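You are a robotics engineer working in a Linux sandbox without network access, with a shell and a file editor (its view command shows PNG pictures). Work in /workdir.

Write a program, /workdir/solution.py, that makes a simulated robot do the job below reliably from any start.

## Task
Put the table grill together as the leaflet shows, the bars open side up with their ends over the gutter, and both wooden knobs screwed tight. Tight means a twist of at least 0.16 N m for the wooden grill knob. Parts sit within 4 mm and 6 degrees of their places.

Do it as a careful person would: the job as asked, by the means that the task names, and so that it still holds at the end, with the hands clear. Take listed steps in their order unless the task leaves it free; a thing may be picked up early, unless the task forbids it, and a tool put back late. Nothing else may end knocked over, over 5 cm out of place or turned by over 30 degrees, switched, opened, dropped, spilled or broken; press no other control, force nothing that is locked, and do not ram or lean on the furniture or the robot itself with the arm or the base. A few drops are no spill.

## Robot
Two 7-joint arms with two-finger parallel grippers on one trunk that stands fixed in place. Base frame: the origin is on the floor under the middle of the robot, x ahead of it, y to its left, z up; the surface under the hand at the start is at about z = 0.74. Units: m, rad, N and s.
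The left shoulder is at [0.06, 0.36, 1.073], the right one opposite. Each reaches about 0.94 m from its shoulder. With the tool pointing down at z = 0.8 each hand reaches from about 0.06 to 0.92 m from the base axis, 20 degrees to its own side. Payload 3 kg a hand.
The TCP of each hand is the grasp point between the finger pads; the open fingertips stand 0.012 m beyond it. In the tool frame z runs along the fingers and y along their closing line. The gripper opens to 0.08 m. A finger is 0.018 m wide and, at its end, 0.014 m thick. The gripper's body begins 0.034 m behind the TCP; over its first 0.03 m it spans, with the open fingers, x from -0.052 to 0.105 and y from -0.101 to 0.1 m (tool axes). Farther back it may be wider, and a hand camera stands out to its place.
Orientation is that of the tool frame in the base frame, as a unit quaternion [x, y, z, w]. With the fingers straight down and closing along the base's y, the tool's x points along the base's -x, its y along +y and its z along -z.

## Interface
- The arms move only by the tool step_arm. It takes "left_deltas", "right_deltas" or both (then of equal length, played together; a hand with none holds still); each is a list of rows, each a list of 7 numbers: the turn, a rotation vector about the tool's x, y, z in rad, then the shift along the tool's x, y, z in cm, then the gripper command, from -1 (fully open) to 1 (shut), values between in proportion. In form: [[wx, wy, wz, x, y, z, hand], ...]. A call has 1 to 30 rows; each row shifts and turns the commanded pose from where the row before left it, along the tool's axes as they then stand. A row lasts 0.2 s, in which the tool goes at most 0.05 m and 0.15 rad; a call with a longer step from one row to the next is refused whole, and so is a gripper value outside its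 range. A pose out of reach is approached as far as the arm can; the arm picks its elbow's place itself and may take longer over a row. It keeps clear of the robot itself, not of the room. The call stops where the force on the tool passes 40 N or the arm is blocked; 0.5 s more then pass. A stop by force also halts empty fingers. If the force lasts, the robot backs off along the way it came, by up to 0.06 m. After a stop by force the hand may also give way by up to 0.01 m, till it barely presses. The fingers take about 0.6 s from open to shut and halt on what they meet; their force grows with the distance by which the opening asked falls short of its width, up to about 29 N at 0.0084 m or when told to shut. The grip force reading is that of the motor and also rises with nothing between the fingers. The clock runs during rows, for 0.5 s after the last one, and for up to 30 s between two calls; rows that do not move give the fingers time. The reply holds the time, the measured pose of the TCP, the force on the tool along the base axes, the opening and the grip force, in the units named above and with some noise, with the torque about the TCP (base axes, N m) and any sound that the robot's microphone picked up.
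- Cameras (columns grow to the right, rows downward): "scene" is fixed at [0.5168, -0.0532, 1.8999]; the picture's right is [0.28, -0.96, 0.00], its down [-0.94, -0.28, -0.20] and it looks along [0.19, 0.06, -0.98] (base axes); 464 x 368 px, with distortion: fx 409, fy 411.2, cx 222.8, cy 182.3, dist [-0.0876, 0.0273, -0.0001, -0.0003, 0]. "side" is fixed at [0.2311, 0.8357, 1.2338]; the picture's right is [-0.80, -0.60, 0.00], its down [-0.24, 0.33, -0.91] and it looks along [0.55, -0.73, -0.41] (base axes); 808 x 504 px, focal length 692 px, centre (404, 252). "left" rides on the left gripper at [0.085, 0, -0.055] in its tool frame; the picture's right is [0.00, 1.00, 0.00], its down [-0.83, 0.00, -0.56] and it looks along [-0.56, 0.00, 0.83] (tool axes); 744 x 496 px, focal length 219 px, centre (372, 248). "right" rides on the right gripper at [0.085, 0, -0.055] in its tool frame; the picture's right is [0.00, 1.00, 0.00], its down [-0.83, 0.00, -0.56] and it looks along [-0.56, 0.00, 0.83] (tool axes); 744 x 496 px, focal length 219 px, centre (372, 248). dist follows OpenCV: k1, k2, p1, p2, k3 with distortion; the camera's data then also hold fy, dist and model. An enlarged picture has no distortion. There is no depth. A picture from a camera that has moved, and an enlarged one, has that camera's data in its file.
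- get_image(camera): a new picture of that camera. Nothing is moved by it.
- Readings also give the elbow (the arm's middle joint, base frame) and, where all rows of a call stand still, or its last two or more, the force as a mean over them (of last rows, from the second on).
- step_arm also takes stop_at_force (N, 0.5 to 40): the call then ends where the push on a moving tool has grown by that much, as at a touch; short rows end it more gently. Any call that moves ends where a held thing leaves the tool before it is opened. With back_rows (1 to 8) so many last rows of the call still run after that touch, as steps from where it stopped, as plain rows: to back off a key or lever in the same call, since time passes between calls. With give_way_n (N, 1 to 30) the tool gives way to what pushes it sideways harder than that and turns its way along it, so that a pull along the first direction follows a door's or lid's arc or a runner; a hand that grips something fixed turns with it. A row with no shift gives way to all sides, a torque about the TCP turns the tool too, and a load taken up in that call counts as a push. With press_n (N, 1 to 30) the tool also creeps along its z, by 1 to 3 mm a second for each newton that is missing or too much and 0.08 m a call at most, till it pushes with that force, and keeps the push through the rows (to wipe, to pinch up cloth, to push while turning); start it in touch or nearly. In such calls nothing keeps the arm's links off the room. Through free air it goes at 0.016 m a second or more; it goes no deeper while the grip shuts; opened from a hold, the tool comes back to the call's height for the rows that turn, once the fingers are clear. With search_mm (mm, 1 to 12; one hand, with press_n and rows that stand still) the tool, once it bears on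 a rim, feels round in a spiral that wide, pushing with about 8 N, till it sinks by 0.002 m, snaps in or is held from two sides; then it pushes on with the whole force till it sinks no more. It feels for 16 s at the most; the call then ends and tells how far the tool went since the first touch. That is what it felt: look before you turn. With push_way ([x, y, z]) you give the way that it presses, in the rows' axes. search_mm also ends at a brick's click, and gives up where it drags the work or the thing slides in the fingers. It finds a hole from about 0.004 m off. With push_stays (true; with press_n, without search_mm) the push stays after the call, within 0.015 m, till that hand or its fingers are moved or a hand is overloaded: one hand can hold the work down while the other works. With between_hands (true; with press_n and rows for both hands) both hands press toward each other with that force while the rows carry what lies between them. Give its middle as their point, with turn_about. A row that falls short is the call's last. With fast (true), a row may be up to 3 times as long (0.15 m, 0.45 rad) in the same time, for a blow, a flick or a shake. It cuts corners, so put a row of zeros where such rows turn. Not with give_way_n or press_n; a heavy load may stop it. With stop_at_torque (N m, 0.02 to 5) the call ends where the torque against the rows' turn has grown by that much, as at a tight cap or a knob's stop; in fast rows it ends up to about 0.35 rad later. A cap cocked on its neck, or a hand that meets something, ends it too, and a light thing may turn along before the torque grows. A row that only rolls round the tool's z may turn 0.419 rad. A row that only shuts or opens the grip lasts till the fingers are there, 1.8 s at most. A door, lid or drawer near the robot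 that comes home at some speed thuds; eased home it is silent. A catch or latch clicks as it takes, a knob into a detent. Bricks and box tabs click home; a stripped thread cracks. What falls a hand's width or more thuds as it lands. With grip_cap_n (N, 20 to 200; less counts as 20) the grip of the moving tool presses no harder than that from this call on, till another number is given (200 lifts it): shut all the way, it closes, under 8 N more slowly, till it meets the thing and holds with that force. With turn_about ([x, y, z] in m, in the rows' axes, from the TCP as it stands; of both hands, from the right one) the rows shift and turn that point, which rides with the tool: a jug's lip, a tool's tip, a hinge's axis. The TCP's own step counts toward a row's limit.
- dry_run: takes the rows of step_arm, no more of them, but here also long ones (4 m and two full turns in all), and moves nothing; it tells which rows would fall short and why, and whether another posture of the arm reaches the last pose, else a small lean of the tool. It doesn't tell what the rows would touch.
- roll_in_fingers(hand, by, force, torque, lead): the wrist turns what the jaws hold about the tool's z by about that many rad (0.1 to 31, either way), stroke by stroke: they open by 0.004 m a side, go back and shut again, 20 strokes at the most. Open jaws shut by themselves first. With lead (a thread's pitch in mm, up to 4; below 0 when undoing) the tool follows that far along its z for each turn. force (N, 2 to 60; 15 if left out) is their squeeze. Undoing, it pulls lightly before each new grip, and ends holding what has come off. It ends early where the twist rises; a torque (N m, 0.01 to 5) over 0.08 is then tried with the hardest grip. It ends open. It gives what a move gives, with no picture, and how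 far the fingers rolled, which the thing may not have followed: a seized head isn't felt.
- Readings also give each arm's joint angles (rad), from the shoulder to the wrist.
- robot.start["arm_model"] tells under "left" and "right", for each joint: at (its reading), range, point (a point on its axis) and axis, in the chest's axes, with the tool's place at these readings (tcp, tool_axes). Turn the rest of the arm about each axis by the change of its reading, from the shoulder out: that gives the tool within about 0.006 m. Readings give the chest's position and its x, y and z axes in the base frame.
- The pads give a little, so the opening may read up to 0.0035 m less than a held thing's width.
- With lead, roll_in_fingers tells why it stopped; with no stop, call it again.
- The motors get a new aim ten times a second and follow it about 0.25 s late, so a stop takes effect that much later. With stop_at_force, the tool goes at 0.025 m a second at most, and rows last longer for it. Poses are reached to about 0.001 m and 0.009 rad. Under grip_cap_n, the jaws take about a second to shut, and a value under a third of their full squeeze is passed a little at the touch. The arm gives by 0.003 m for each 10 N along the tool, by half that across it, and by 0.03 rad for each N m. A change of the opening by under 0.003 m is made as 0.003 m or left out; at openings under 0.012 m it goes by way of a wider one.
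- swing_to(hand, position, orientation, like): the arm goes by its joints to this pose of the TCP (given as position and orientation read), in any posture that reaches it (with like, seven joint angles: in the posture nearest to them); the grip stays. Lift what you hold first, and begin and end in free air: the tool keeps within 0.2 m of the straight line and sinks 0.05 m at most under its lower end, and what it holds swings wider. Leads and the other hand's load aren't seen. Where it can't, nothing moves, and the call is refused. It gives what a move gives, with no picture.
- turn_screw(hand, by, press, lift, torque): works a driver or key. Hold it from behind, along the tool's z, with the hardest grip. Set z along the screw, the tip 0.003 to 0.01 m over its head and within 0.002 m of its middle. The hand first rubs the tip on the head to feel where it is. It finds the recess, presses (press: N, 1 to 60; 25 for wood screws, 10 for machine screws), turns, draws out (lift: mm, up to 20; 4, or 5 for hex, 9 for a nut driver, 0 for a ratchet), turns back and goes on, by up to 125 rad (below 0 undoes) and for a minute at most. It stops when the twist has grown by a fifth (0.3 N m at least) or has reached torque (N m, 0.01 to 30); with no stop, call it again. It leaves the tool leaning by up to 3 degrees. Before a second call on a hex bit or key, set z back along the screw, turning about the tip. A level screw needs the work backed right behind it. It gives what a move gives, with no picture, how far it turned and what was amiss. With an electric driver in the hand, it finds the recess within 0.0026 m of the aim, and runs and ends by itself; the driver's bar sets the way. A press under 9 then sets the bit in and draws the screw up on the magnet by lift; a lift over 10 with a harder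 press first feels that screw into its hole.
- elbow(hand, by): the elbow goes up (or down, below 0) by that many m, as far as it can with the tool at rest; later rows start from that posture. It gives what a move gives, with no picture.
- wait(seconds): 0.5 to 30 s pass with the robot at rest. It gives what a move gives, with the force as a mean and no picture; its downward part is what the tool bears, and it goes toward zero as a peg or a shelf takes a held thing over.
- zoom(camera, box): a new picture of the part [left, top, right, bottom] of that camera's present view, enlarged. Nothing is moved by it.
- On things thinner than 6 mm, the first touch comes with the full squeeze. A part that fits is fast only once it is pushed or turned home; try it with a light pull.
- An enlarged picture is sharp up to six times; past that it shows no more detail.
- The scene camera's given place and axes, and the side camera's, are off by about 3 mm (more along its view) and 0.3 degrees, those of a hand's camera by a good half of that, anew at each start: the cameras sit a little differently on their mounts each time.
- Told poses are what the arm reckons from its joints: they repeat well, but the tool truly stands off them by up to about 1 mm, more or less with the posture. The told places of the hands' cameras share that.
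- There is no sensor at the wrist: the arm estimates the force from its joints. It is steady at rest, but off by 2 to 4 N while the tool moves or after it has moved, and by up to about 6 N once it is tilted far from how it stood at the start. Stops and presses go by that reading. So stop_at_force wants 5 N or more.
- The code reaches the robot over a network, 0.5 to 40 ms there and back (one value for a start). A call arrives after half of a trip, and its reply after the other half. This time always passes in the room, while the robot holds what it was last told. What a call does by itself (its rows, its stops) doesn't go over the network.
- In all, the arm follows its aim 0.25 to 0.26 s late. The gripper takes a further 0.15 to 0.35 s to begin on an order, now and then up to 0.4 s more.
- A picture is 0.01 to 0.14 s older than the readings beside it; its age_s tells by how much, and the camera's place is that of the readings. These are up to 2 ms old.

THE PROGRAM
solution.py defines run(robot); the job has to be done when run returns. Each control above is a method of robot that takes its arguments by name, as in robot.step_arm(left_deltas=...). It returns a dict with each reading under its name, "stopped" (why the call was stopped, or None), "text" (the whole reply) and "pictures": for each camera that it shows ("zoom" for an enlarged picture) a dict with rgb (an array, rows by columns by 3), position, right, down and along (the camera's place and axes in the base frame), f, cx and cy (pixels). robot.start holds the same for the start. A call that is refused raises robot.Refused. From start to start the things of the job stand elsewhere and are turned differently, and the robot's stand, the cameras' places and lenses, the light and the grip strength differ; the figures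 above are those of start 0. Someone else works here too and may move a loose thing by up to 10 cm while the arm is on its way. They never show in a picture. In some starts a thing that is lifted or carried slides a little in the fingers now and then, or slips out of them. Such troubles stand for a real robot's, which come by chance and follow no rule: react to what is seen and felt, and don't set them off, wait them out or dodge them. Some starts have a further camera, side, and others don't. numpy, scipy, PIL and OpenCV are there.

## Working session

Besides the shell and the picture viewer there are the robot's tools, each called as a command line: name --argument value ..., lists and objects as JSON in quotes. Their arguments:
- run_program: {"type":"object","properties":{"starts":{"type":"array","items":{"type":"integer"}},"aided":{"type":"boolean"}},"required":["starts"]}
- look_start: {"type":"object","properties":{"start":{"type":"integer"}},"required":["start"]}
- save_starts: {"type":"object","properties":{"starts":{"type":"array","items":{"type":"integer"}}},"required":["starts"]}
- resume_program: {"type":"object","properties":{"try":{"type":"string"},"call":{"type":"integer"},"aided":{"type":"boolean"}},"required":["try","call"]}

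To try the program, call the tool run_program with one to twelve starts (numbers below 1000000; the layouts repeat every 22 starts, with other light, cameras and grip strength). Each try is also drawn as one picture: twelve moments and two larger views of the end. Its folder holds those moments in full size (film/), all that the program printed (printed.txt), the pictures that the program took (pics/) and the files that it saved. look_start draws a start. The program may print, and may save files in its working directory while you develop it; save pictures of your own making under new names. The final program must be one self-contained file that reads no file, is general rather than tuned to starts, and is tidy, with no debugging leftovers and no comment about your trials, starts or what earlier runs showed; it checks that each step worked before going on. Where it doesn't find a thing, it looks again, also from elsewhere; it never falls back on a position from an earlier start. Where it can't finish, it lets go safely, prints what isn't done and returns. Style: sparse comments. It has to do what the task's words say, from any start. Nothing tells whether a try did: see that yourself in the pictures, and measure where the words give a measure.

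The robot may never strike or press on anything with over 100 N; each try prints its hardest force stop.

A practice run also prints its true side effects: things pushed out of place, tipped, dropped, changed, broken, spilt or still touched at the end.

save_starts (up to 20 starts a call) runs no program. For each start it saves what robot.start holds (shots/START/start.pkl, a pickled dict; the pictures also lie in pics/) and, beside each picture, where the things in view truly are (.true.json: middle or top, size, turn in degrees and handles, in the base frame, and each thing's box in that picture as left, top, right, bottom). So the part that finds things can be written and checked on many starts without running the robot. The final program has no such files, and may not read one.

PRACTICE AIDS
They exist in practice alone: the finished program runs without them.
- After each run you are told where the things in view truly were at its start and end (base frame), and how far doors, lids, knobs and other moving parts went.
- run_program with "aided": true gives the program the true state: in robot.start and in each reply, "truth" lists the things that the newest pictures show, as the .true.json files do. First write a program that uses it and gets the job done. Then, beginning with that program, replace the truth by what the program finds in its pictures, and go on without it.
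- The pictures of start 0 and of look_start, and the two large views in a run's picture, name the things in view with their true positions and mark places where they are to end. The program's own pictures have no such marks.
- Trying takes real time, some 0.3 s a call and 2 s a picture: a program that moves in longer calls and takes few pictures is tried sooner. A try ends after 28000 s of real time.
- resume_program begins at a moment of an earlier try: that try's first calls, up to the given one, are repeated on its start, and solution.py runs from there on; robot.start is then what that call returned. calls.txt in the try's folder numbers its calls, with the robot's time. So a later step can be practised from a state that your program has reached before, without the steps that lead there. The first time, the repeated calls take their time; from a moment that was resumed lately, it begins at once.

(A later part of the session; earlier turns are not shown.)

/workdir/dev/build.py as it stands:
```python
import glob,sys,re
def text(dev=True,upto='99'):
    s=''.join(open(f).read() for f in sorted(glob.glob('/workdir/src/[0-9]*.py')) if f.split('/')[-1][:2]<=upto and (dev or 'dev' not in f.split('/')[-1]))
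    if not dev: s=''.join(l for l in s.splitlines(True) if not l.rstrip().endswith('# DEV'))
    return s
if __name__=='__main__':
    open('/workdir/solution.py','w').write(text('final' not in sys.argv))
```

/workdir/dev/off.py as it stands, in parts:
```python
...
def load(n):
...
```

```bash
cd /workdir/runs; cut -c1-420 022_start33/log.txt | head -40; echo; tail -n +1 022_start40/log.txt | awk '/fill knob/{c++} c>=2' | cut -c1-300 | head -50
```

```text
[1 4s]    swung right (0.41 0.16) [ -42.9  -51.6   19.5  170.9   51.8   61.7 -101.2]
[3 8s]    swung left (0.47 0.19) [ -42.9  -51.6   19.6  170.9   51.8   61.8 -101.3]
[5 9s] pads left 0.66 [ 0.7  0.  -3.9]
[6 9s] pads right 0.69 [ 0.8  0.3 -0.6]
[16 14s]    swung left (0.22 0.29) [ 2.4 37.3 -0.1 69.7  0.5 85.1  2.1]
[19 18s]    swung right (0.46 0.12) [ 2.7 37.1 -0.5 70.1  0.8 84.8  2. ]
[27 24s] survey body [ 740.3 -164.1  740.3] yaw -0.6 pitch 0.0 roll 0.0 m 0.46 err[ 0.  -0.6  0.3] 0
[27 24s]   parts (4 2 1 6 2)
[27 24s] body way ((740 -164 0) (690 -80 0) (690 -80 -15) (690 -86 -30) (690 -86 -45) (678 -80 -60) (630 -60 -90)) ([-70.   86.5  65. ] [ 70.  -86.5  65. ])
[28 24s]    dry left hand would fall short: row 8, 9, 10, 11 (row 8: the arm would meet the other arm; short by 0.011 m and 0.0 rad; no clear posture reaches the last pose from here; it does with the tool turned by [0.0, -0.262, 0.0] rad about the base axes) [13.1 29.5  3.9 85.9  0.7 72.5 16.5]
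[28 24s]    swing swing_to was refused: it found no way there; nothing moved
[29 52s]    ! step_arm stopped in row 7 (left hand): the force on the tool passed its limit at 40 N (the readings are from after the stop) | 
[29 52s] !!!!!!!! TROUBLE stopped in row 7 (left hand): the force on the tool passed its limit at 40 N (the readings are from after the stop); the commanded pose is now the measured one
[34 60s]    swung right (0.46 0.29) [ -42.8  -51.4   19.4  170.7   51.5   61.9 -101.4]
[37 66s]    swung left (0.55 0.12) [ -42.7  -51.4   19.2  170.8   51.8   61.8 -101.5]
[48 70s]    swung left (0.25 0.24) [ 4.6 32.7 -1.  77.3  1.4 81.9  3.6]
[51 75s]    swung right (0.79 0.24) [ 1.7 32.3 -1.1 78.   0.8 81.6  0.7]
[59 81s] survey body [ 740.6 -164.3  740.4] yaw -0.6 pitch 0.1 roll -0.1 m 0.46 err[ 0.3 -0.8  0.4] 0
[59 81s]   parts (4 2 1 6 2)
[59 81s] body way ((740 -164 0) (690 -80 0) (690 -80 -15) (690 -86 -30) (690 -86 -45) (678 -80 -60) (630 -60 -90)) ([-70.   86.5  65. ] [ 70.  -86.5  65. ])
[60 81s]    dry left hand would fall short: row 9, 10, 11 (row 9: the arm would meet the other arm; short by 0.025 m and 0.017 rad; no clear posture reaches the last pose from here; it does with the tool turned by [-0.262, 0.0, 0.0] rad about the base axes) [15.4 27.3  3.5 89.5  1.2 71.1 18.3]
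[60 81s]    swing swing_to was refused: it found no way there; nothing moved
[62 93s]    missed left [ 3.3 45.  24.9 -1.2  1.3  0.5] [ -1.    0.   -0.    0.    1.   -0.    0.   -0.   -1.  671.4 -77.  865.2] (56.23 0.00 34.96) [-0.5  8.5  1.8] [28.  43.9  5.5 80.2 -2.6 56.6 33.3] [ 302.   221.8 1244.2] left hand would fall short: row 1 (row 1: the arm would meet the other arm; short by 0.052 m and 0.035 rad; no clear posture reaches the last pose from here; it does with the tool turned by [-0.
[62 93s] !!!!!!!! TROUBLE a hand did not get to its place
[67 101s]    swung right (0.28 0.33) [ -42.8  -51.6   19.5  170.9   52.1   61.6 -101.8]
[70 107s]    swung left (0.37 0.13) [ -42.9  -51.5   19.5  170.9   51.9   61.8 -101.6]
[81 112s]    swung left (0.57 0.13) [ 2.2 32.8 -1.6 77.1  1.2 82.   0.5]
[84 116s]    swung right (0.38 0.17) [ 4.9 33.  -1.4 76.8  1.4 82.1  3.4]
[92 123s] survey body [ 740.6 -164.3  740.4] yaw -0.6 pitch 0.1 roll -0.1 m 0.46 err[ 0.3 -0.8  0.4] 0
[92 123s]   parts (4 2 1 6 2)
[92 123s] body way ((740 -164 0) (690 -80 0) (690 -80 -15) (690 -86 -30) (690 -86 -45) (678 -80 -60) (630 -60 -90)) ([-70.   86.5  65. ] [ 70.  -86.5  65. ])
[93 123s]    dry left hand would fall short: row 8, 9, 10, 11, 12 (row 8: the arm would meet the other arm; short by 0.004 m and 0.0 rad; no clear posture reaches the last pose from here; it does with the tool turned by [-0.524, 0.0, 0.0] rad about the base axes) [13.2 25.4  2.8 92.6  0.5 69.9 15.6]
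[93 123s]    swing swing_to was refused: it found no way there; nothing moved
[94 134s]    ! step_arm stopped in row 8 (left hand): the force on the tool passed its limit at 43 N (the readings are from after the stop) (hand on the other arm) | 
[94 134s] !!!!!!!! TROUBLE stopped in row 8 (left hand): the force on the tool passed its limit at 43 N (the readings are from after the stop) (hand on the other arm); the commanded pose is now the measured one
[99 142s]    swung right (0.35 0.12) [ -42.8  -51.3   19.4  170.8   51.9   61.7 -101.5]
[102 147s]    swung left (0.45 0.23) [ -42.9  -51.6   19.3  170.9   52.    61.8 -101.6]
[113 152s]    swung left (0.71 0.05) [ 1.3 32.5 -0.6 77.7  0.5 81.9  0.6]
[116 157s]    swung right (0.29 0.13) [ 4.3 32.7 -0.5 77.2  1.1 82.   3.6]
[124 163s] survey body [ 740.6 -164.3  740.3] yaw -0.6 pitch 0.1 roll -0.1 m 0.46 err[ 0.3 -0.8  0.3] 0

[405 762s] == fill knob [-173.    0.   88.]
[405 762s] plan 18.25 left [664.7 264.5 767.7] [-17.  -0.   0.] [-0.  0. -1.]
[407 768s]    swung right (0.10 0.12) [ -42.9  -51.6   19.5  170.9   52.    61.7 -101.4]
[409 773s]    swung left (0.28 0.21) [ 11.8  14.6  -5.  109.5   5.3  52.5  43.3]
[411 775s]   seen knob [667.4 256.1 762.8] yaw -94.4 pitch -1.9 roll 6.1 m 0.16 err[-14.6 449.1 -65.2] 92
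[411 775s] !!!!!!!! TROUBLE the knob is not where it was
[416 784s]    swung left (0.22 0.16) [ -42.9  -51.4   19.4  170.9   52.    61.8 -101.6]
[426 790s]    swung left (0.67 0.17) [ 2.8 35.   0.3 73.4  0.6 83.5  3.1]
[429 794s]    swung right (0.35 0.13) [ 2.4 35.  -1.1 73.5  1.1 83.6  1.3]
[437 801s] survey body [682.1 -19.5 740.9] yaw -90.3 pitch 0.1 roll 0.1 m 0.39 err[-0.4  0.5  0.9] 0
[437 801s]   review gutter [578.9 -19.  797.5] yaw 89.8 pitch 0.0 roll 0.4 m 0.45 err[-0.1  0.   0.5] 0 (0.50 0.44) 0.45
[437 801s]   review bar [ 675.8 -125.1  828.1] yaw 179.7 pitch -2.3 roll -1.1 m 0.45 err[-0.2  0.9  0.1] 2 (1.04 0.60) 0.44
[437 801s]   review bar [676.5 -83.3 827.8] yaw -0.2 pitch 2.4 roll -1.8 m 0.47 err[-0.5  0.7 -0.2] 2 (1.65 0.85) 0.46
[437 801s]   review bar [676.1 -41.3 827.8] yaw -0.2 pitch 2.4 roll -1.8 m 0.47 err[ 0.1  0.7 -0.2] 2 (1.16 0.85) 0.46
[437 801s]   review bar [676.7   0.8 828. ] yaw -0.2 pitch 2.4 roll -1.5 m 0.48 err[-0.3  0.8  0. ] 2 (1.29 0.73) 0.48
[437 801s]   review bar [676.8  42.8 828.4] yaw -0.2 pitch 2.3 roll -1.8 m 0.51 err[-0.2  0.8  0.4] 2 (1.18 0.89) 0.50
[437 801s]   review bar [675.5  84.7 828.2] yaw -0.2 pitch 2.4 roll -0.2 m 0.46 err[-0.5  0.7  0.2] 2 (1.09 0.11) 0.46
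[437 801s]   review knob [ 681.  -192.7  829.4] yaw 165.3 pitch 89.2 roll 104.4 m 0.62 err[-1.   0.3  1.4] 1 (0.35 0.69) 0.61
[437 801s]   parts (4 2 1 6 1)
[437 801s] == fill knob [-173.    0.   88.]
[437 801s] !!!!!!!! TROUBLE no knob is in sight
[442 839s]    swung right (0.37 0.30) [ -42.8  -51.5   19.5  170.8   51.8   61.8 -101.6]
[444 843s]    swung left (0.59 0.30) [ -42.9  -51.3   19.3  170.7   51.7   62.  -101.5]
[454 848s]    swung left (0.49 0.05) [ 3.4 35.1 -0.5 73.4  0.9 83.5  2.8]
[457 853s]    swung right (0.22 0.31) [ 2.3 34.9 -0.9 73.6  1.  83.6  1.2]
[465 859s] survey body [682.  -19.7 740.9] yaw -90.3 pitch 0.1 roll 0.0 m 0.37 err[-0.5  0.3  0.9] 0
[465 859s]   review gutter [578.8 -19.1 797.5] yaw 89.8 pitch -0.0 roll 0.3 m 0.45 err[-0.2 -0.1  0.5] 0 (0.46 0.40) 0.45
[465 859s]   review bar [ 675.8 -125.3  828.2] yaw 179.7 pitch -2.3 roll -1.0 m 0.45 err[-0.2  0.7  0.2] 2 (1.13 0.57) 0.44
[465 859s]   review bar [676.5 -83.5 827.7] yaw -0.2 pitch 2.4 roll -2.1 m 0.47 err[-0.5  0.5 -0.3] 2 (1.75 0.98) 0.42
[465 859s]   review bar [676.  -41.4 827.9] yaw -0.2 pitch 2.4 roll -1.8 m 0.47 err[-0.   0.6 -0.1] 2 (1.14 0.83) 0.45
[465 859s]   review bar [676.6   0.6 828.1] yaw -0.2 pitch 2.3 roll -1.7 m 0.48 err[-0.4  0.6  0.1] 2 (1.27 0.79) 0.48
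[465 859s]   review bar [676.7  42.7 828.4] yaw -0.2 pitch 2.3 roll -1.8 m 0.50 err[-0.3  0.7  0.4] 2 (1.18 0.86) 0.50
[465 859s]   review bar [675.5  84.6 828.2] yaw -0.2 pitch 2.4 roll -0.4 m 0.47 err[-0.5  0.6  0.2] 2 (1.17 0.15) 0.47
[465 859s]   review knob [ 681.  -192.8  829.2] yaw 138.9 pitch 89.7 roll 130.8 m 0.63 err[-1.   0.2  1.2] 0 (0.40 0.21) 0.62
[465 859s]   parts (4 2 1 6 1)
[465 859s] == fill knob [-173.    0.   88.]
[465 859s] !!!!!!!! TROUBLE no knob is in sight
[470 897s]    swung right (0.41 0.24) [ -43.1  -51.5   19.8  170.7   51.9   61.9 -101.5]
[472 902s]    swung left (0.71 0.12) [ -42.9  -51.6   19.4  170.8   51.8   62.  -101.4]
[482 907s]    swung left (0.46 0.13) [ 2.3 35.4 -0.7 73.   0.9 83.7  1.5]
[485 912s]    swung right (0.59 0.21) [ 2.3 35.8  0.8 72.1  0.2 84.2  3. ]
[493 918s] survey body [682.1 -19.9 740.9] yaw -90.3 pitch 0.2 roll 0.0 m 0.38 err[-0.4  0.1  0.9] 0
[493 918s]   review gutter [578.8 -19.2 797.4] yaw 89.8 pitch -0.1 roll 0.4 m 0.45 err[-0.2 -0.2  0.4] 0 (0.53 0.46) 0.45
[493 918s]   review bar [ 675.8 -125.3  828.1] yaw 179.8 pitch -2.3 roll -1.6 m 0.44 err[-0.2  0.7  0.1] 2 (1.15 0.90) 0.44
[493 918s]   review bar [676.5 -83.4 827.6] yaw -0.2 pitch 2.4 roll -2.2 m 0.48 err[-0.5  0.6 -0.4] 2 (1.70 1.00) 0.45
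[493 918s]   review bar [676.1 -41.4 827.7] yaw -0.2 pitch 2.4 roll -1.8 m 0.46 err[ 0.1  0.6 -0.3] 2 (1.15 0.83) 0.46
[493 918s]   review bar [676.7   0.6 828. ] yaw -0.2 pitch 2.3 roll -1.9 m 0.48 err[-0.3  0.6 -0. ] 2 (1.21 0.86) 0.49
[493 918s]   review bar [676.9  42.7 828.2] yaw -0.2 pitch 2.3 roll -1.8 m 0.50 err[-0.1  0.7  0.2] 2 (1.15 0.86) 0.49
[493 918s]   review bar [675.6  84.6 828.1] yaw -0.2 pitch 2.3 roll -0.7 m 0.48 err[-0.4  0.6  0.1] 2 (1.10 0.28) 0.47
[493 918s]   review knob [ 681.  -192.9  829.2] yaw 142.2 pitch 89.7 roll 127.5 m 0.64 err[-1.   0.1  1.2] 0 (0.39 0.19) 0.62
```

View /workdir/runs/022_start33/film.png

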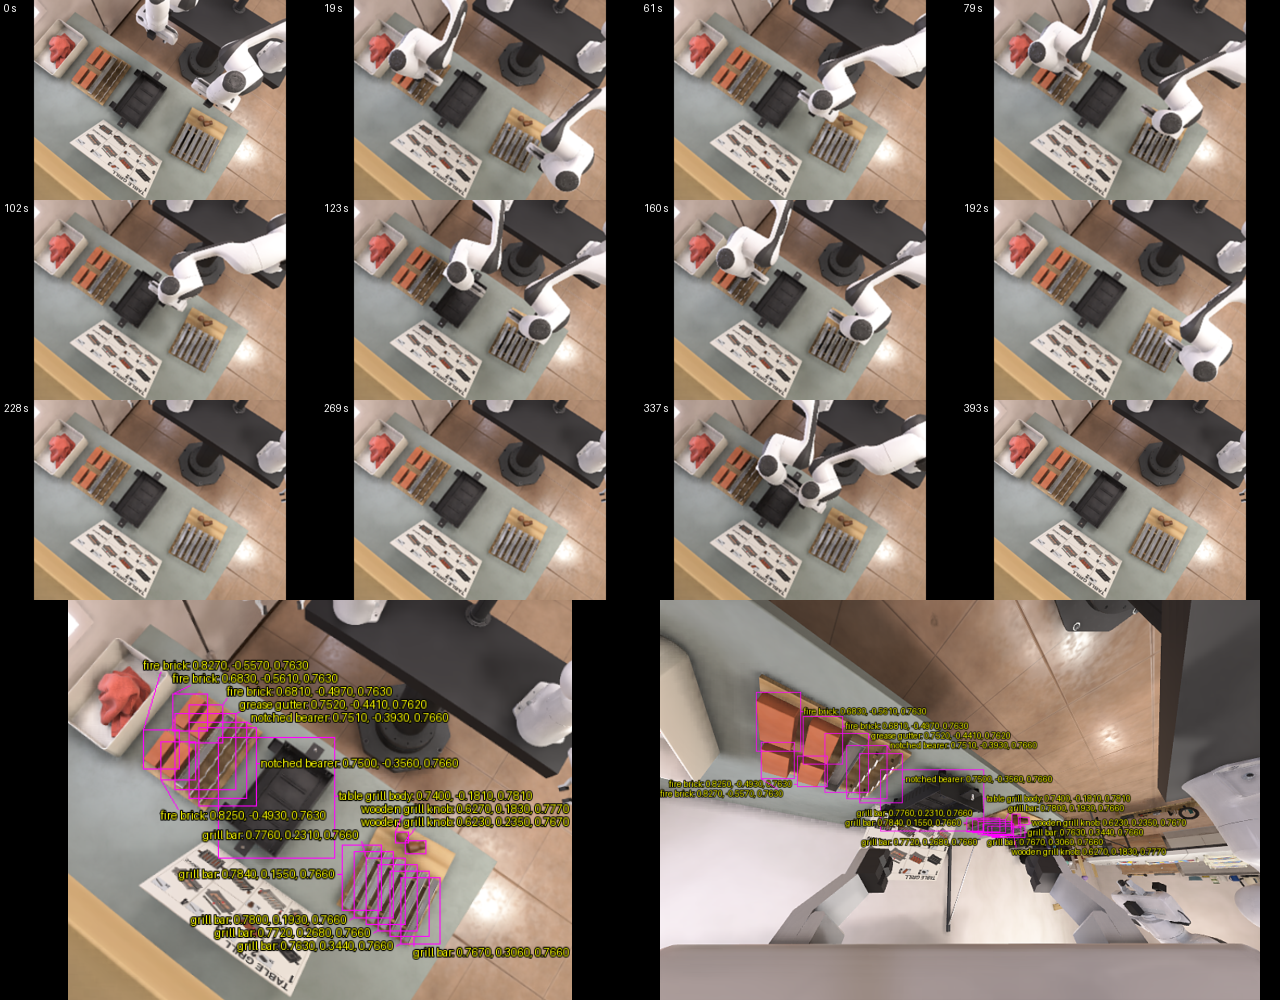

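```bash
cd /workdir/runs; awk '/fill knob/{c++} c==1' 022_start40/log.txt | cut -c1-260; cd ../dev; cat > trk.py <<'E'
import pickle,glob,sys
last=None
for f in sorted(glob.glob(f'/workdir/runs/{sys.argv[1]}/d*.pkl')):
    D=pickle.load(open(f,'rb'))
    k=[(t['centre'],t.get('yaw'),t.get('tilt')) for t in D['truth'] if sys.argv[2] in t['name']]
    if k!=last: print(f.split('/')[-1],k)
    last=k
E
python3 trk.py 022_start40 knob | tail -30
```

```text
[358 525s] == fill knob [173.   0.  88.]
[358 525s] plan 6.87 left [696.3 418.4 767.9] [12.  0.  2.] [-0.6  0.  -0.8]
[362 538s]   seen knob [694.9 417.8 765.7] yaw 156.6 pitch 1.1 roll -1.6 m 0.55 err[-1.1 -0.2 -1.3] 85
[364 539s]   seen knob [695.2 417.7 766. ] yaw 156.7 pitch 1.2 roll -2.1 m 0.58 err[-0.8 -0.3 -1. ] 85
[367 545s]   down 0.69 [-1.2  0.1  0.7] [ 1.1 -0.8 -1.5] 40.30
[368 546s]   shut 30.80 41.20 [ 1.1 -0.9 -1.5]
[371 554s]    ! step_arm  | heard: thud, thud
[375 559s]    body [682.5 -18.2 740.1] yaw -90.0 pitch -0.1 roll -0.1 m 0.38 err[-0.   1.8  0.1] 0
[375 559s]   held knob [ 681.4 -191.   860.8] yaw 43.0 pitch 89.7 roll -28.1 m 0.60 err[0.4 1.  0.8] 0 slid [ 0.7 -0.1 -0.6  0.2  0.1 -0. ]
[379 567s]    ! step_arm stopped in row 19 (left hand): the force on the tool changed by as much as was asked | 
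[379 567s]   lowered (0 0) 8.02 [ 0.2 -0.6  8. ] [-0.2 -0.1 -1.9]
[381 567s]    body [682.7 -18.  740.4] yaw -90.0 pitch -0.1 roll -0.0 m 0.36 err[-0.8  2.   0.4] 0
[381 567s]   held knob [ 683.2 -191.5  835.9] yaw -135.9 pitch 89.6 roll 150.9 m 0.66 err[ 0.2  1.5 -0.1] 0 slid [ 0.2  0.2  0.1  0.  -0.4 -0. ]
[381 567s]   before 0
[385 571s]    body [683.1 -18.1 740.3] yaw -90.0 pitch -0.1 roll -0.0 m 0.41 err[-0.4  1.9  0.3] 0
[385 571s]   left knob [ 683.1 -191.5  836.1] yaw -149.5 pitch 89.4 roll 164.6 m 0.58 err[0.1 1.5 0.1] 1 miss (8.09 0.57) [ 8.1 -0.1 -0.2]
[387 579s]    swung left (0.42 0.20) [ -43.   -51.5   19.7  170.8   51.9   61.8 -101.3]
[389 583s]    swung right (0.40 0.14) [ 15.   19.8   0.1 100.9   0.   59.2   0.1]
[391 584s]   seen knob [ 682.6 -192.2  837.1] yaw 165.7 pitch 89.7 roll -156.3 m 0.61 err[-0.4  0.8  1.1] 0
[393 586s]   seen knob [ 682.6 -192.3  837.6] yaw 172.7 pitch 89.7 roll -163.5 m 0.60 err[-0.4  0.7  1.6] 0
[395 590s]   down -0.20 [ 0.  -0.1 -0.2] [-2.6  1.8  0.7] 45.60
[396 591s]   shut 30.80 41.30 [-2.7  2.2  0.9]
[398 658s]    ! roll_in_fingers  | fingers rolled: 17.802 / strokes: 7
[398 658s]   rolled [-1.4  0.1 -2.3] [-2.3  1.2  0.4] 47.60
[399 722s]    ! roll_in_fingers  | fingers rolled: 15.708 / strokes: 6
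[399 722s]   rolled [-1.3 -0.8 -4.8] [-1.7  1.7 -0.2] 47.60
[400 759s]    ! roll_in_fingers the twist at the wrist rose to the torque asked for | fingers rolled: 4.084 / strokes: 4
[400 759s]   rolled [-2.3 -1.7 -5.5] [-1.6  0.6  0.1] 47.60
[405 762s]    body [681.6 -19.3 741.2] yaw -90.2 pitch -0.0 roll 0.1 m 0.37 err[-0.9  0.7  1.2] 0
[405 762s]   left knob [ 680.8 -193.   830. ] yaw -143.4 pitch 89.7 roll 53.2 m 0.57 err[-1.2  0.   2. ] 0 miss (1.05 0.19) [ 0.8 -0.1 -0.6]
d026_survey.pkl [([0.696, 0.418, 0.767], -19.0, 90), ([0.665, 0.264, 0.767], 37.0, 90)]
d228_held.pkl [([0.696, 0.418, 0.767], 50.0, 90), ([0.664, 0.264, 0.767], -144.0, 90)]
d251_held.pkl [([0.696, 0.418, 0.767], 60.0, 90), ([0.664, 0.264, 0.767], -162.0, 90)]
d275_held.pkl [([0.696, 0.418, 0.767], 62.0, 90), ([0.664, 0.264, 0.767], 173.0, 90)]
d303_held.pkl [([0.696, 0.418, 0.767], 62.0, 90), ([0.664, 0.264, 0.767], 162.0, 90)]
d327_held.pkl [([0.696, 0.418, 0.767], 63.0, 90), ([0.664, 0.264, 0.767], 148.0, 90)]
d350_held.pkl [([0.696, 0.418, 0.767], 62.0, 90), ([0.664, 0.264, 0.767], 143.0, 90)]
d375_held.pkl [([0.681, -0.192, 0.86], -162.0, 1), ([1.008, 0.059, 0.016], -127.0, 90)]
d381_held.pkl [([0.683, -0.193, 0.836], -161.0, 0), ([1.008, 0.059, 0.016], -127.0, 90)]
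d411_gone.pkl [([0.682, -0.193, 0.828], -162.0, 0), ([1.008, 0.059, 0.016], -127.0, 90)]
```

View /workdir/runs/022_start40/film.png

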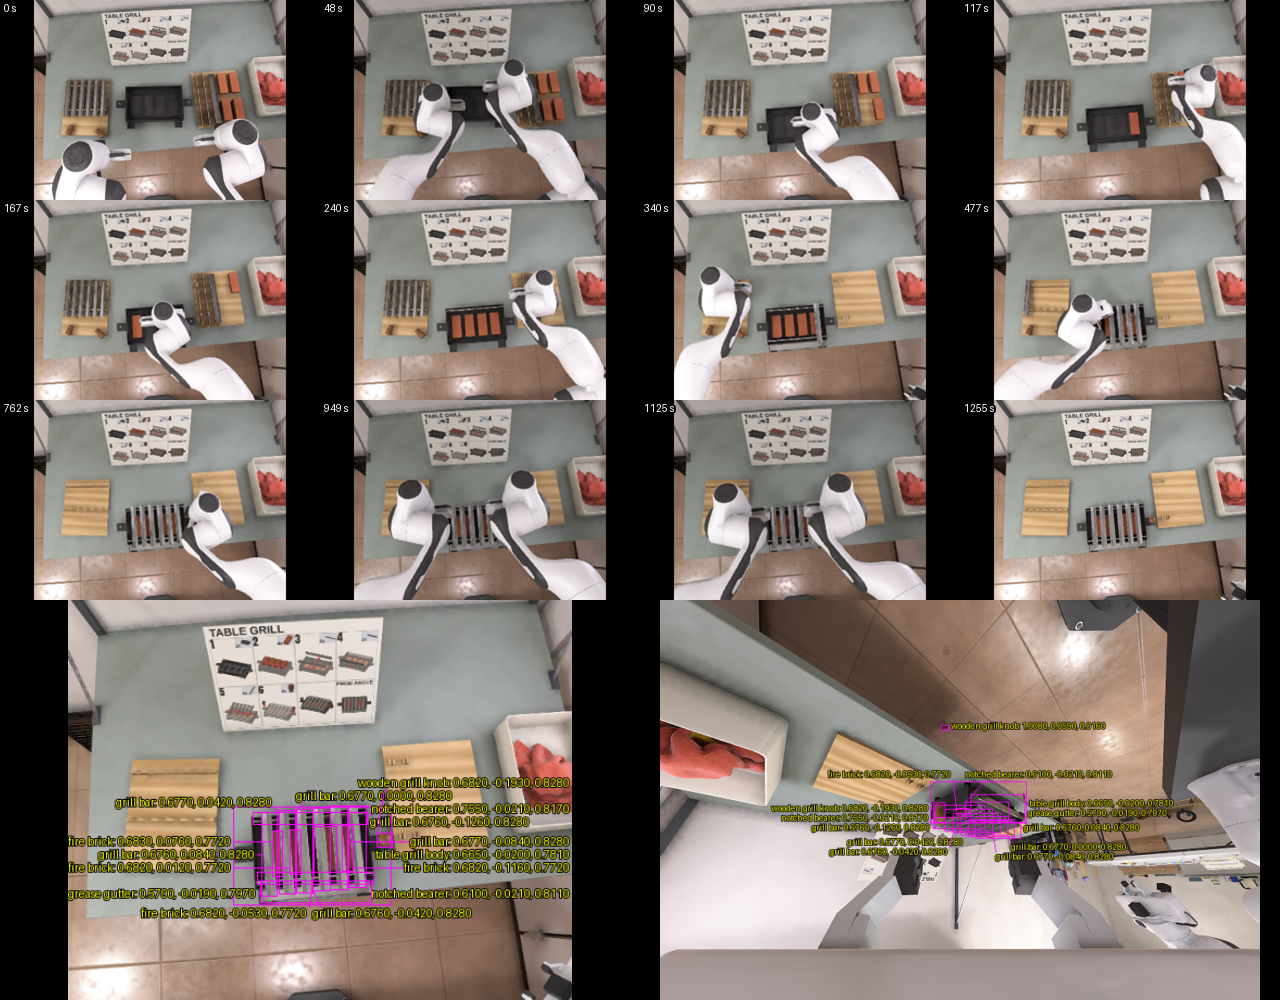

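```bash
cd /workdir/runs/022_start40; sed -n '355,376p' calls.txt | cut -c1-200; ls pics | sed -n '1,3p'; ls pics | grep -E "^(35[5-9]|36|37[0-5])" ; ls film; python3 - <<'E'
import cv2,numpy as np
a=[cv2.imread(f) for f in ('d364_pick.jpg','d357_left.jpg','d350_held.jpg') if cv2.imread(f) is not None]
print([x.shape for x in a])
E
ls d3[4-7]*
```

```text
355 523.7 s step_arm
356 525.4 s step_arm
357 525.5 s zoom
358 525.5 s zoom
359 527.8 s dry_run
360 534.7 s step_arm
361 537.6 s step_arm
362 537.7 s zoom
363 539.3 s step_arm
364 539.3 s zoom
365 540.6 s step_arm
366 541.5 s step_arm
367 544.7 s step_arm
368 545.8 s step_arm
369 547.4 s step_arm
370 547.5 s dry_run
371 554.1 s step_arm
372 558.9 s step_arm
373 558.9 s zoom
374 559.0 s zoom
375 559.1 s zoom
376 560.8 s step_arm
000_left.json
000_left.png
000_right.json
356_zoom.json
356_zoom.png
365_zoom.json
365_zoom.png
366_zoom.json
366_zoom.png
367_zoom.json
367_zoom.png
370_zoom.json
370_zoom.png
371_zoom.json
371_zoom.png
374_zoom.json
374_zoom.png
375_zoom.json
375_zoom.png
00_0s.png
01_48s.png
02_90s.png
03_117s.png
04_167s.png
05_240s.png
06_340s.png
07_477s.png
08_762s.png
09_949s.png
10_1125s.png
11_1255s.png
[(496, 1488, 3), (496, 2103, 3)]
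d341_pick.jpg
d341_pick.pkl
d350_held.jpg
d350_held.pkl
d354_held.jpg
d354_held.pkl
d358_left.jpg
d358_left.pkl
d364_pick.jpg
d364_pick.pkl
d375_held.jpg
d375_held.pkl[ WARN:0@0.016] global loadsave.cpp:275 findDecoder imread_('d357_left.jpg'): can't open/read file: check file path/integrity
```

```bash
cd /workdir/runs/022_start40; python3 - <<'E'
import cv2,numpy as np,glob,json,pickle
fs=sorted(glob.glob('pics/*_zoom.png'))
fs=[f for f in fs if 345<=int(f[5:8])<=400]
print([f[5:8] for f in fs])
ims=[]
for f in fs[:20]:
    im=cv2.imread(f); im=cv2.resize(im,(450,300)); cv2.putText(im,f[5:8],(5,20),0,.7,(0,255,255),2); ims.append(im)
while len(ims)%4: ims.append(ims[0]*0)
cv2.imwrite('/tmp/m.jpg',np.vstack([np.hstack(ims[i:i+4]) for i in range(0,len(ims),4)]))
for n in ('d341_pick','d350_held','d354_held','d358_left','d364_pick','d375_held'):
    D=pickle.load(open(n+'.pkl','rb')); print(n,[(t['centre'],t.get('yaw'),t.get('tilt')) for t in D['truth'] if 'knob' in t['name']])
E
```

```text
['345', '346', '349', '350', '354', '356', '365', '366', '367', '370', '371', '374', '375', '379', '382', '389', '390', '391', '394', '395', '398', '399']
d341_pick [([0.696, 0.418, 0.767], 63.0, 90), ([0.664, 0.264, 0.767], 148.0, 90)]
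d350_held [([0.696, 0.418, 0.767], 62.0, 90), ([0.664, 0.264, 0.767], 143.0, 90)]
d354_held [([0.696, 0.418, 0.767], 62.0, 90), ([0.664, 0.264, 0.767], 143.0, 90)]
d358_left [([0.696, 0.418, 0.767], 62.0, 90), ([0.664, 0.264, 0.767], 143.0, 90)]
d364_pick [([0.696, 0.418, 0.767], 62.0, 90), ([0.664, 0.264, 0.767], 143.0, 90)]
d375_held [([0.681, -0.192, 0.86], -162.0, 1), ([1.008, 0.059, 0.016], -127.0, 90)]
```

View /tmp/m.jpg

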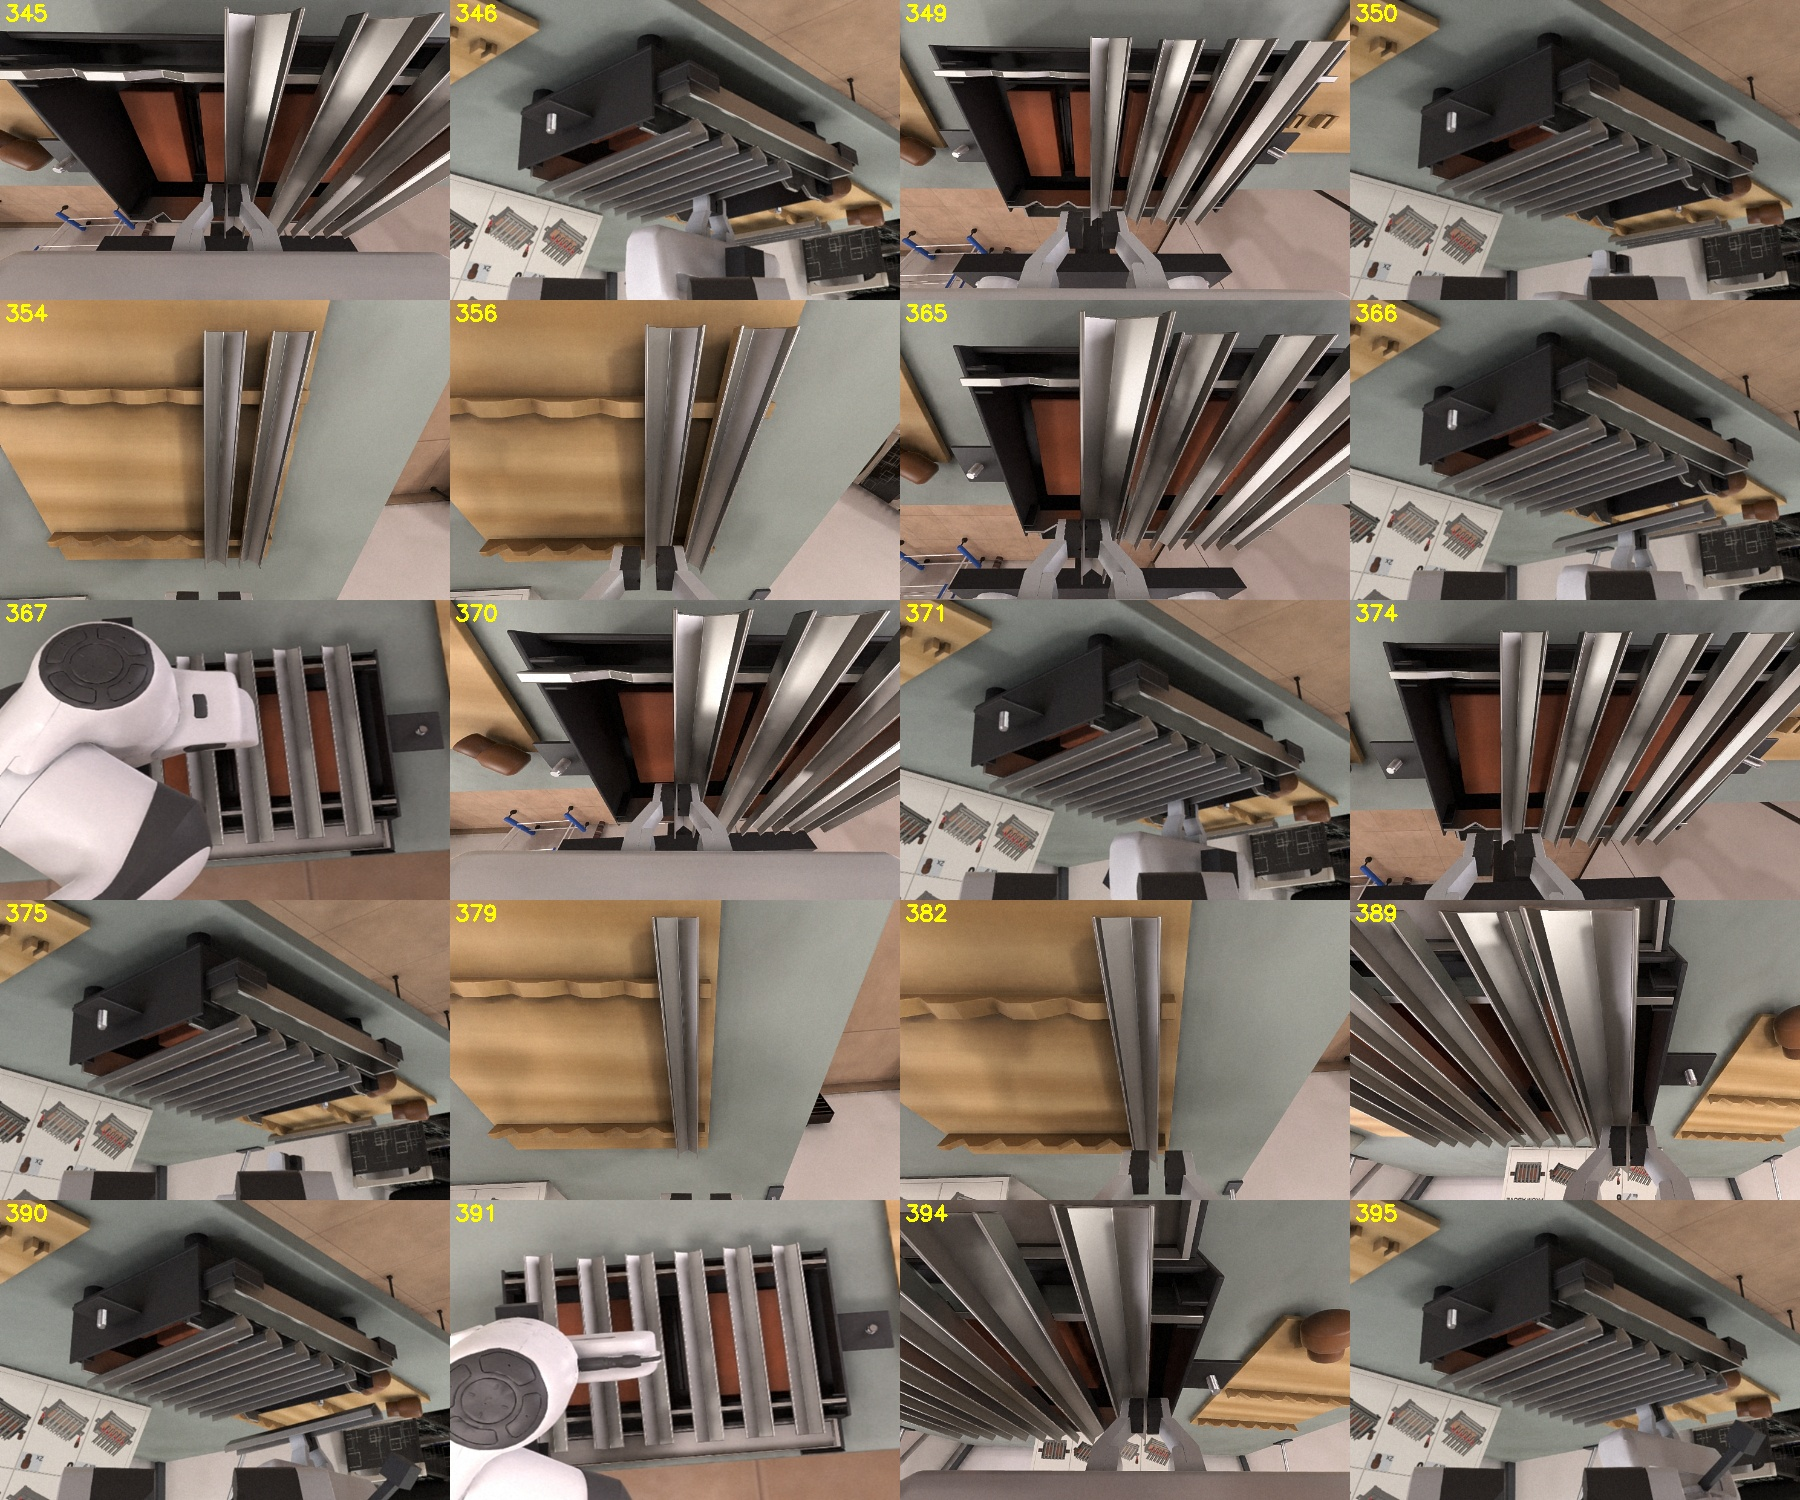

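```bash
cd /workdir/runs/022_start40; python3 - <<'E'
import cv2,numpy as np,glob,json,pickle
fs=sorted(glob.glob('pics/*_zoom.png'))
fs=[f for f in fs if 398<=int(f[5:8])<=430]
ims=[]
for f in fs[:8]:
    im=cv2.imread(f); im=cv2.resize(im,(600,400)); cv2.putText(im,f[5:8],(5,20),0,.7,(0,255,255),2); ims.append(im)
s=cv2.imread('film/07_477s.png'); print(s.shape)
ims.append(cv2.resize(s[160:280,20:200],(600,400),interpolation=cv2.INTER_CUBIC))
cv2.imwrite('/tmp/m.jpg',np.vstack([np.hstack(ims[i:i+3]) for i in range(0,len(ims),3)]))
E
```

```text
(400, 640, 3)
```

View /tmp/m.jpg

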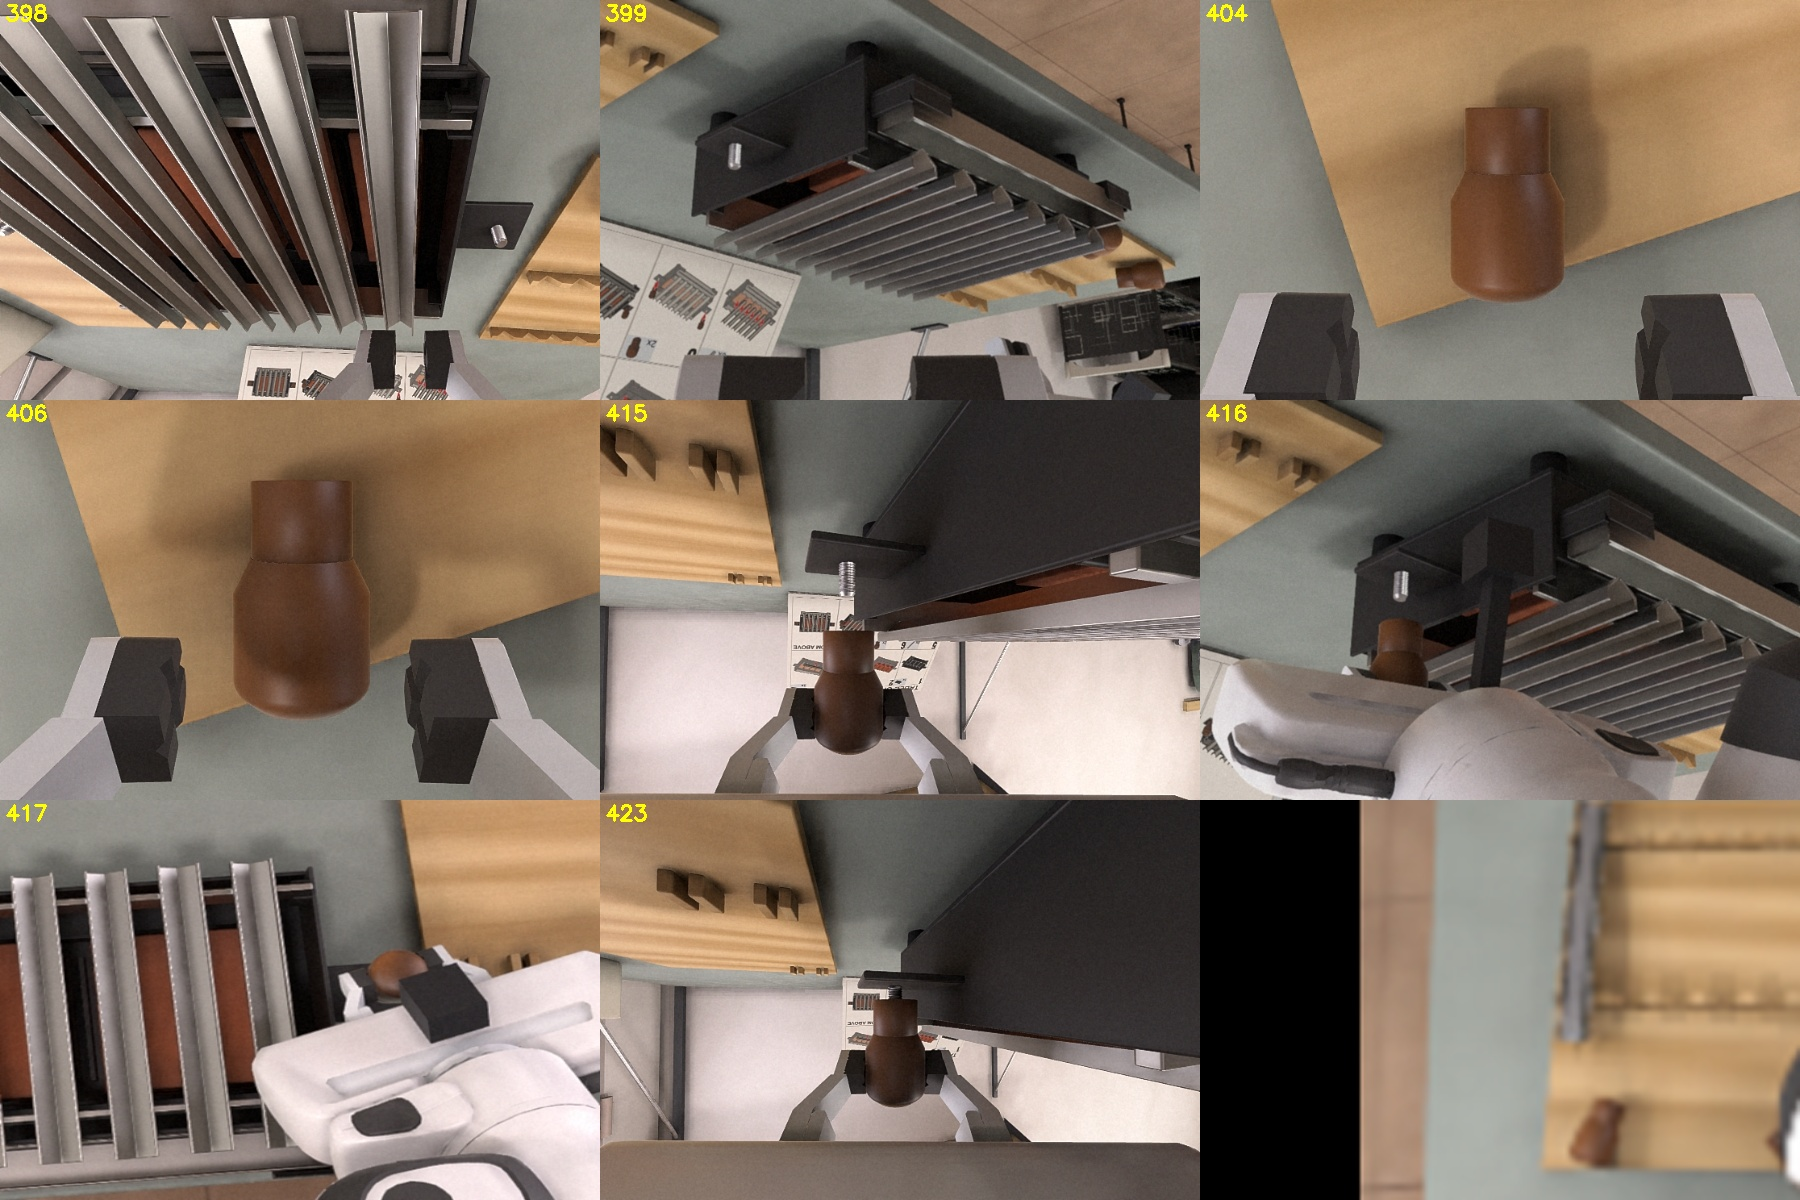

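```bash
cd /workdir; python3 dev/trk.py 022_start27 knob | head -5; python3 dev/trk.py 022_start31 knob | head -6; cd dev; python3 build.py; cat >> ../solution.py <<'E'


def run(robot):
    def show(tag, r=None):
        t = robot.get_image(camera='scene')
        print(tag, t['time_s'], t['left_position'], [(k['centre'], k.get('yaw')) for k in t['truth'] if 'knob' in k['name']], [l for l in (r or t)['text'].split('\n') if 'heard' in l])
        return t
    show('start')
    t = show('waited', robot.wait(seconds=6))
    R = Rotation.from_quat(t['left_orientation']).as_matrix()
    def go(v, n):
        for _ in range(n):
            d = (R.T @ np.array(v, float) / 2).tolist()
            show(str(v), robot.step_arm(left_deltas=[[0, 0, 0, *d, 1]] * 2))
    go((0, 0, 4), 2)
    go((0, -3, 0), 9)
    show('waited', robot.wait(seconds=3))
E
```

```text
d026_survey.pkl [([0.566, 0.329, 0.756], 3.0, 90), ([0.647, 0.203, 0.767], -40.0, 90)]
d222_held.pkl [([0.566, 0.329, 0.756], 3.0, 90), ([0.652, 0.209, 0.767], 50.0, 90)]
d369_held.pkl [([0.566, 0.329, 0.756], 3.0, 90), ([0.643, -0.223, 0.862], -134.0, 1)]
d374_held.pkl [([0.566, 0.329, 0.756], 3.0, 90), ([0.643, -0.223, 0.836], -134.0, 0)]
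d406_gone.pkl [([0.574, 0.414, 0.756], -144.0, 90), ([0.643, -0.223, 0.828], -134.0, 0)]
d028_survey.pkl [([0.59, 0.358, 0.756], 61.0, 90), ([0.625, 0.287, 0.767], -179.0, 90)]
d299_held.pkl [([0.566, 0.372, 0.756], 150.0, 90), ([0.585, 0.331, 0.756], -38.0, 90)]
d482_held.pkl [([0.66, -0.249, 0.896], -158.0, 72), ([0.585, 0.331, 0.756], -38.0, 90)]
d497_held.pkl [([0.661, -0.183, 0.862], -66.0, 1), ([0.585, 0.331, 0.756], -38.0, 90)]
d503_held.pkl [([0.66, -0.183, 0.836], -65.0, 0), ([0.585, 0.331, 0.756], -38.0, 90)]
d532_pick.pkl [([0.659, -0.183, 0.828], -65.0, 0), ([0.585, 0.331, 0.756], -38.0, 90)]
```

resume_program --try "022_start40" --call 369 --aided true

```text
start 40: the program crashed; ended at 547 s after 1 calls; force stops 0; side effects: grill knob on the floor; grill knob is still touched; picture: runs/023_start40/film.png
truly, at the start (base frame, m): table grill body middle [0.771, -0.019, 0.781], turned -93.0 degrees; grill bar middle [0.866, 0.431, 0.766], turned -95.0 degrees; grill bar middle [0.863, 0.393, 0.766], turned -95.0 degrees; grill bar middle [0.86, 0.355, 0.766], turned -95.0 degrees; grill bar middle [0.857, 0.317, 0.766], turned -95.0 degrees; grill bar middle [0.854, 0.279, 0.766], turned -95.0 degrees; grill bar middle [0.85, 0.241, 0.766], turned -95.0 degrees; notched bearer middle [0.8, -0.255, 0.766], turned 0.0 degrees; notched bearer middle [0.8, -0.292, 0.766], turned 0.0 degrees; grease gutter middle [0.8, -0.34, 0.762], turned 0.0 degrees; fire brick middle [0.728, -0.394, 0.763], turned -90.0 degrees; fire brick middle [0.728, -0.458, 0.763], turned -90.0 degrees; fire brick middle [0.872, -0.394, 0.763], turned -90.0 degrees; fire brick middle [0.872, -0.458, 0.763], turned -90.0 degrees; wooden grill knob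 middle [0.696, 0.418, 0.767], turned -19.0 degrees; wooden grill knob middle [0.665, 0.264, 0.767], turned 37.0 degrees
truly, at the end (base frame, m): table grill body middle [0.665, -0.02, 0.781], turned -90.0 degrees; grill bar middle [0.676, 0.085, 0.828], turned -90.0 degrees; grill bar middle [0.677, 0.042, 0.828], turned 90.0 degrees; grill bar middle [0.677, 0.0, 0.828], turned 90.0 degrees; grill bar middle [0.677, -0.042, 0.828], turned 90.0 degrees; grill bar middle [0.677, -0.084, 0.828], turned 90.0 degrees; grill bar middle [0.677, -0.126, 0.828], turned -90.0 degrees; notched bearer middle [0.755, -0.02, 0.817], turned 90.0 degrees; notched bearer middle [0.61, -0.021, 0.811], turned 90.0 degrees; grease gutter middle [0.579, -0.02, 0.797], turned 90.0 degrees; fire brick middle [0.682, -0.116, 0.772], turned -90.0 degrees; fire brick middle [0.682, -0.053, 0.772], turned -90.0 degrees; fire brick middle [0.683, 0.076, 0.772], turned -90.0 degrees; fire brick middle [0.683, 0.012, 0.772], turned -90.0 degrees; wooden grill knob middle [0.696, 0.418, 0.797], turned 65.0 degrees; wooden grill knob middle [0.577, 0.318, 0.756], turned -21.0 degrees
Traceback (most recent call last):
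  File "solution.py", line 2101, in run
    show('start')
    ~~~~^^^^^^^^^
  File "solution.py", line 2099, in show
    print(tag, t['time_s'], t['left_position'], [(k['centre'], k.get('yaw')) for k in t['truth'] if 'knob' in k['name']], [l for l in (r or t)['text'].split('\n') if 'heard' in l])
               ~^^^^^^^^^^
KeyError: 'time_s'
```

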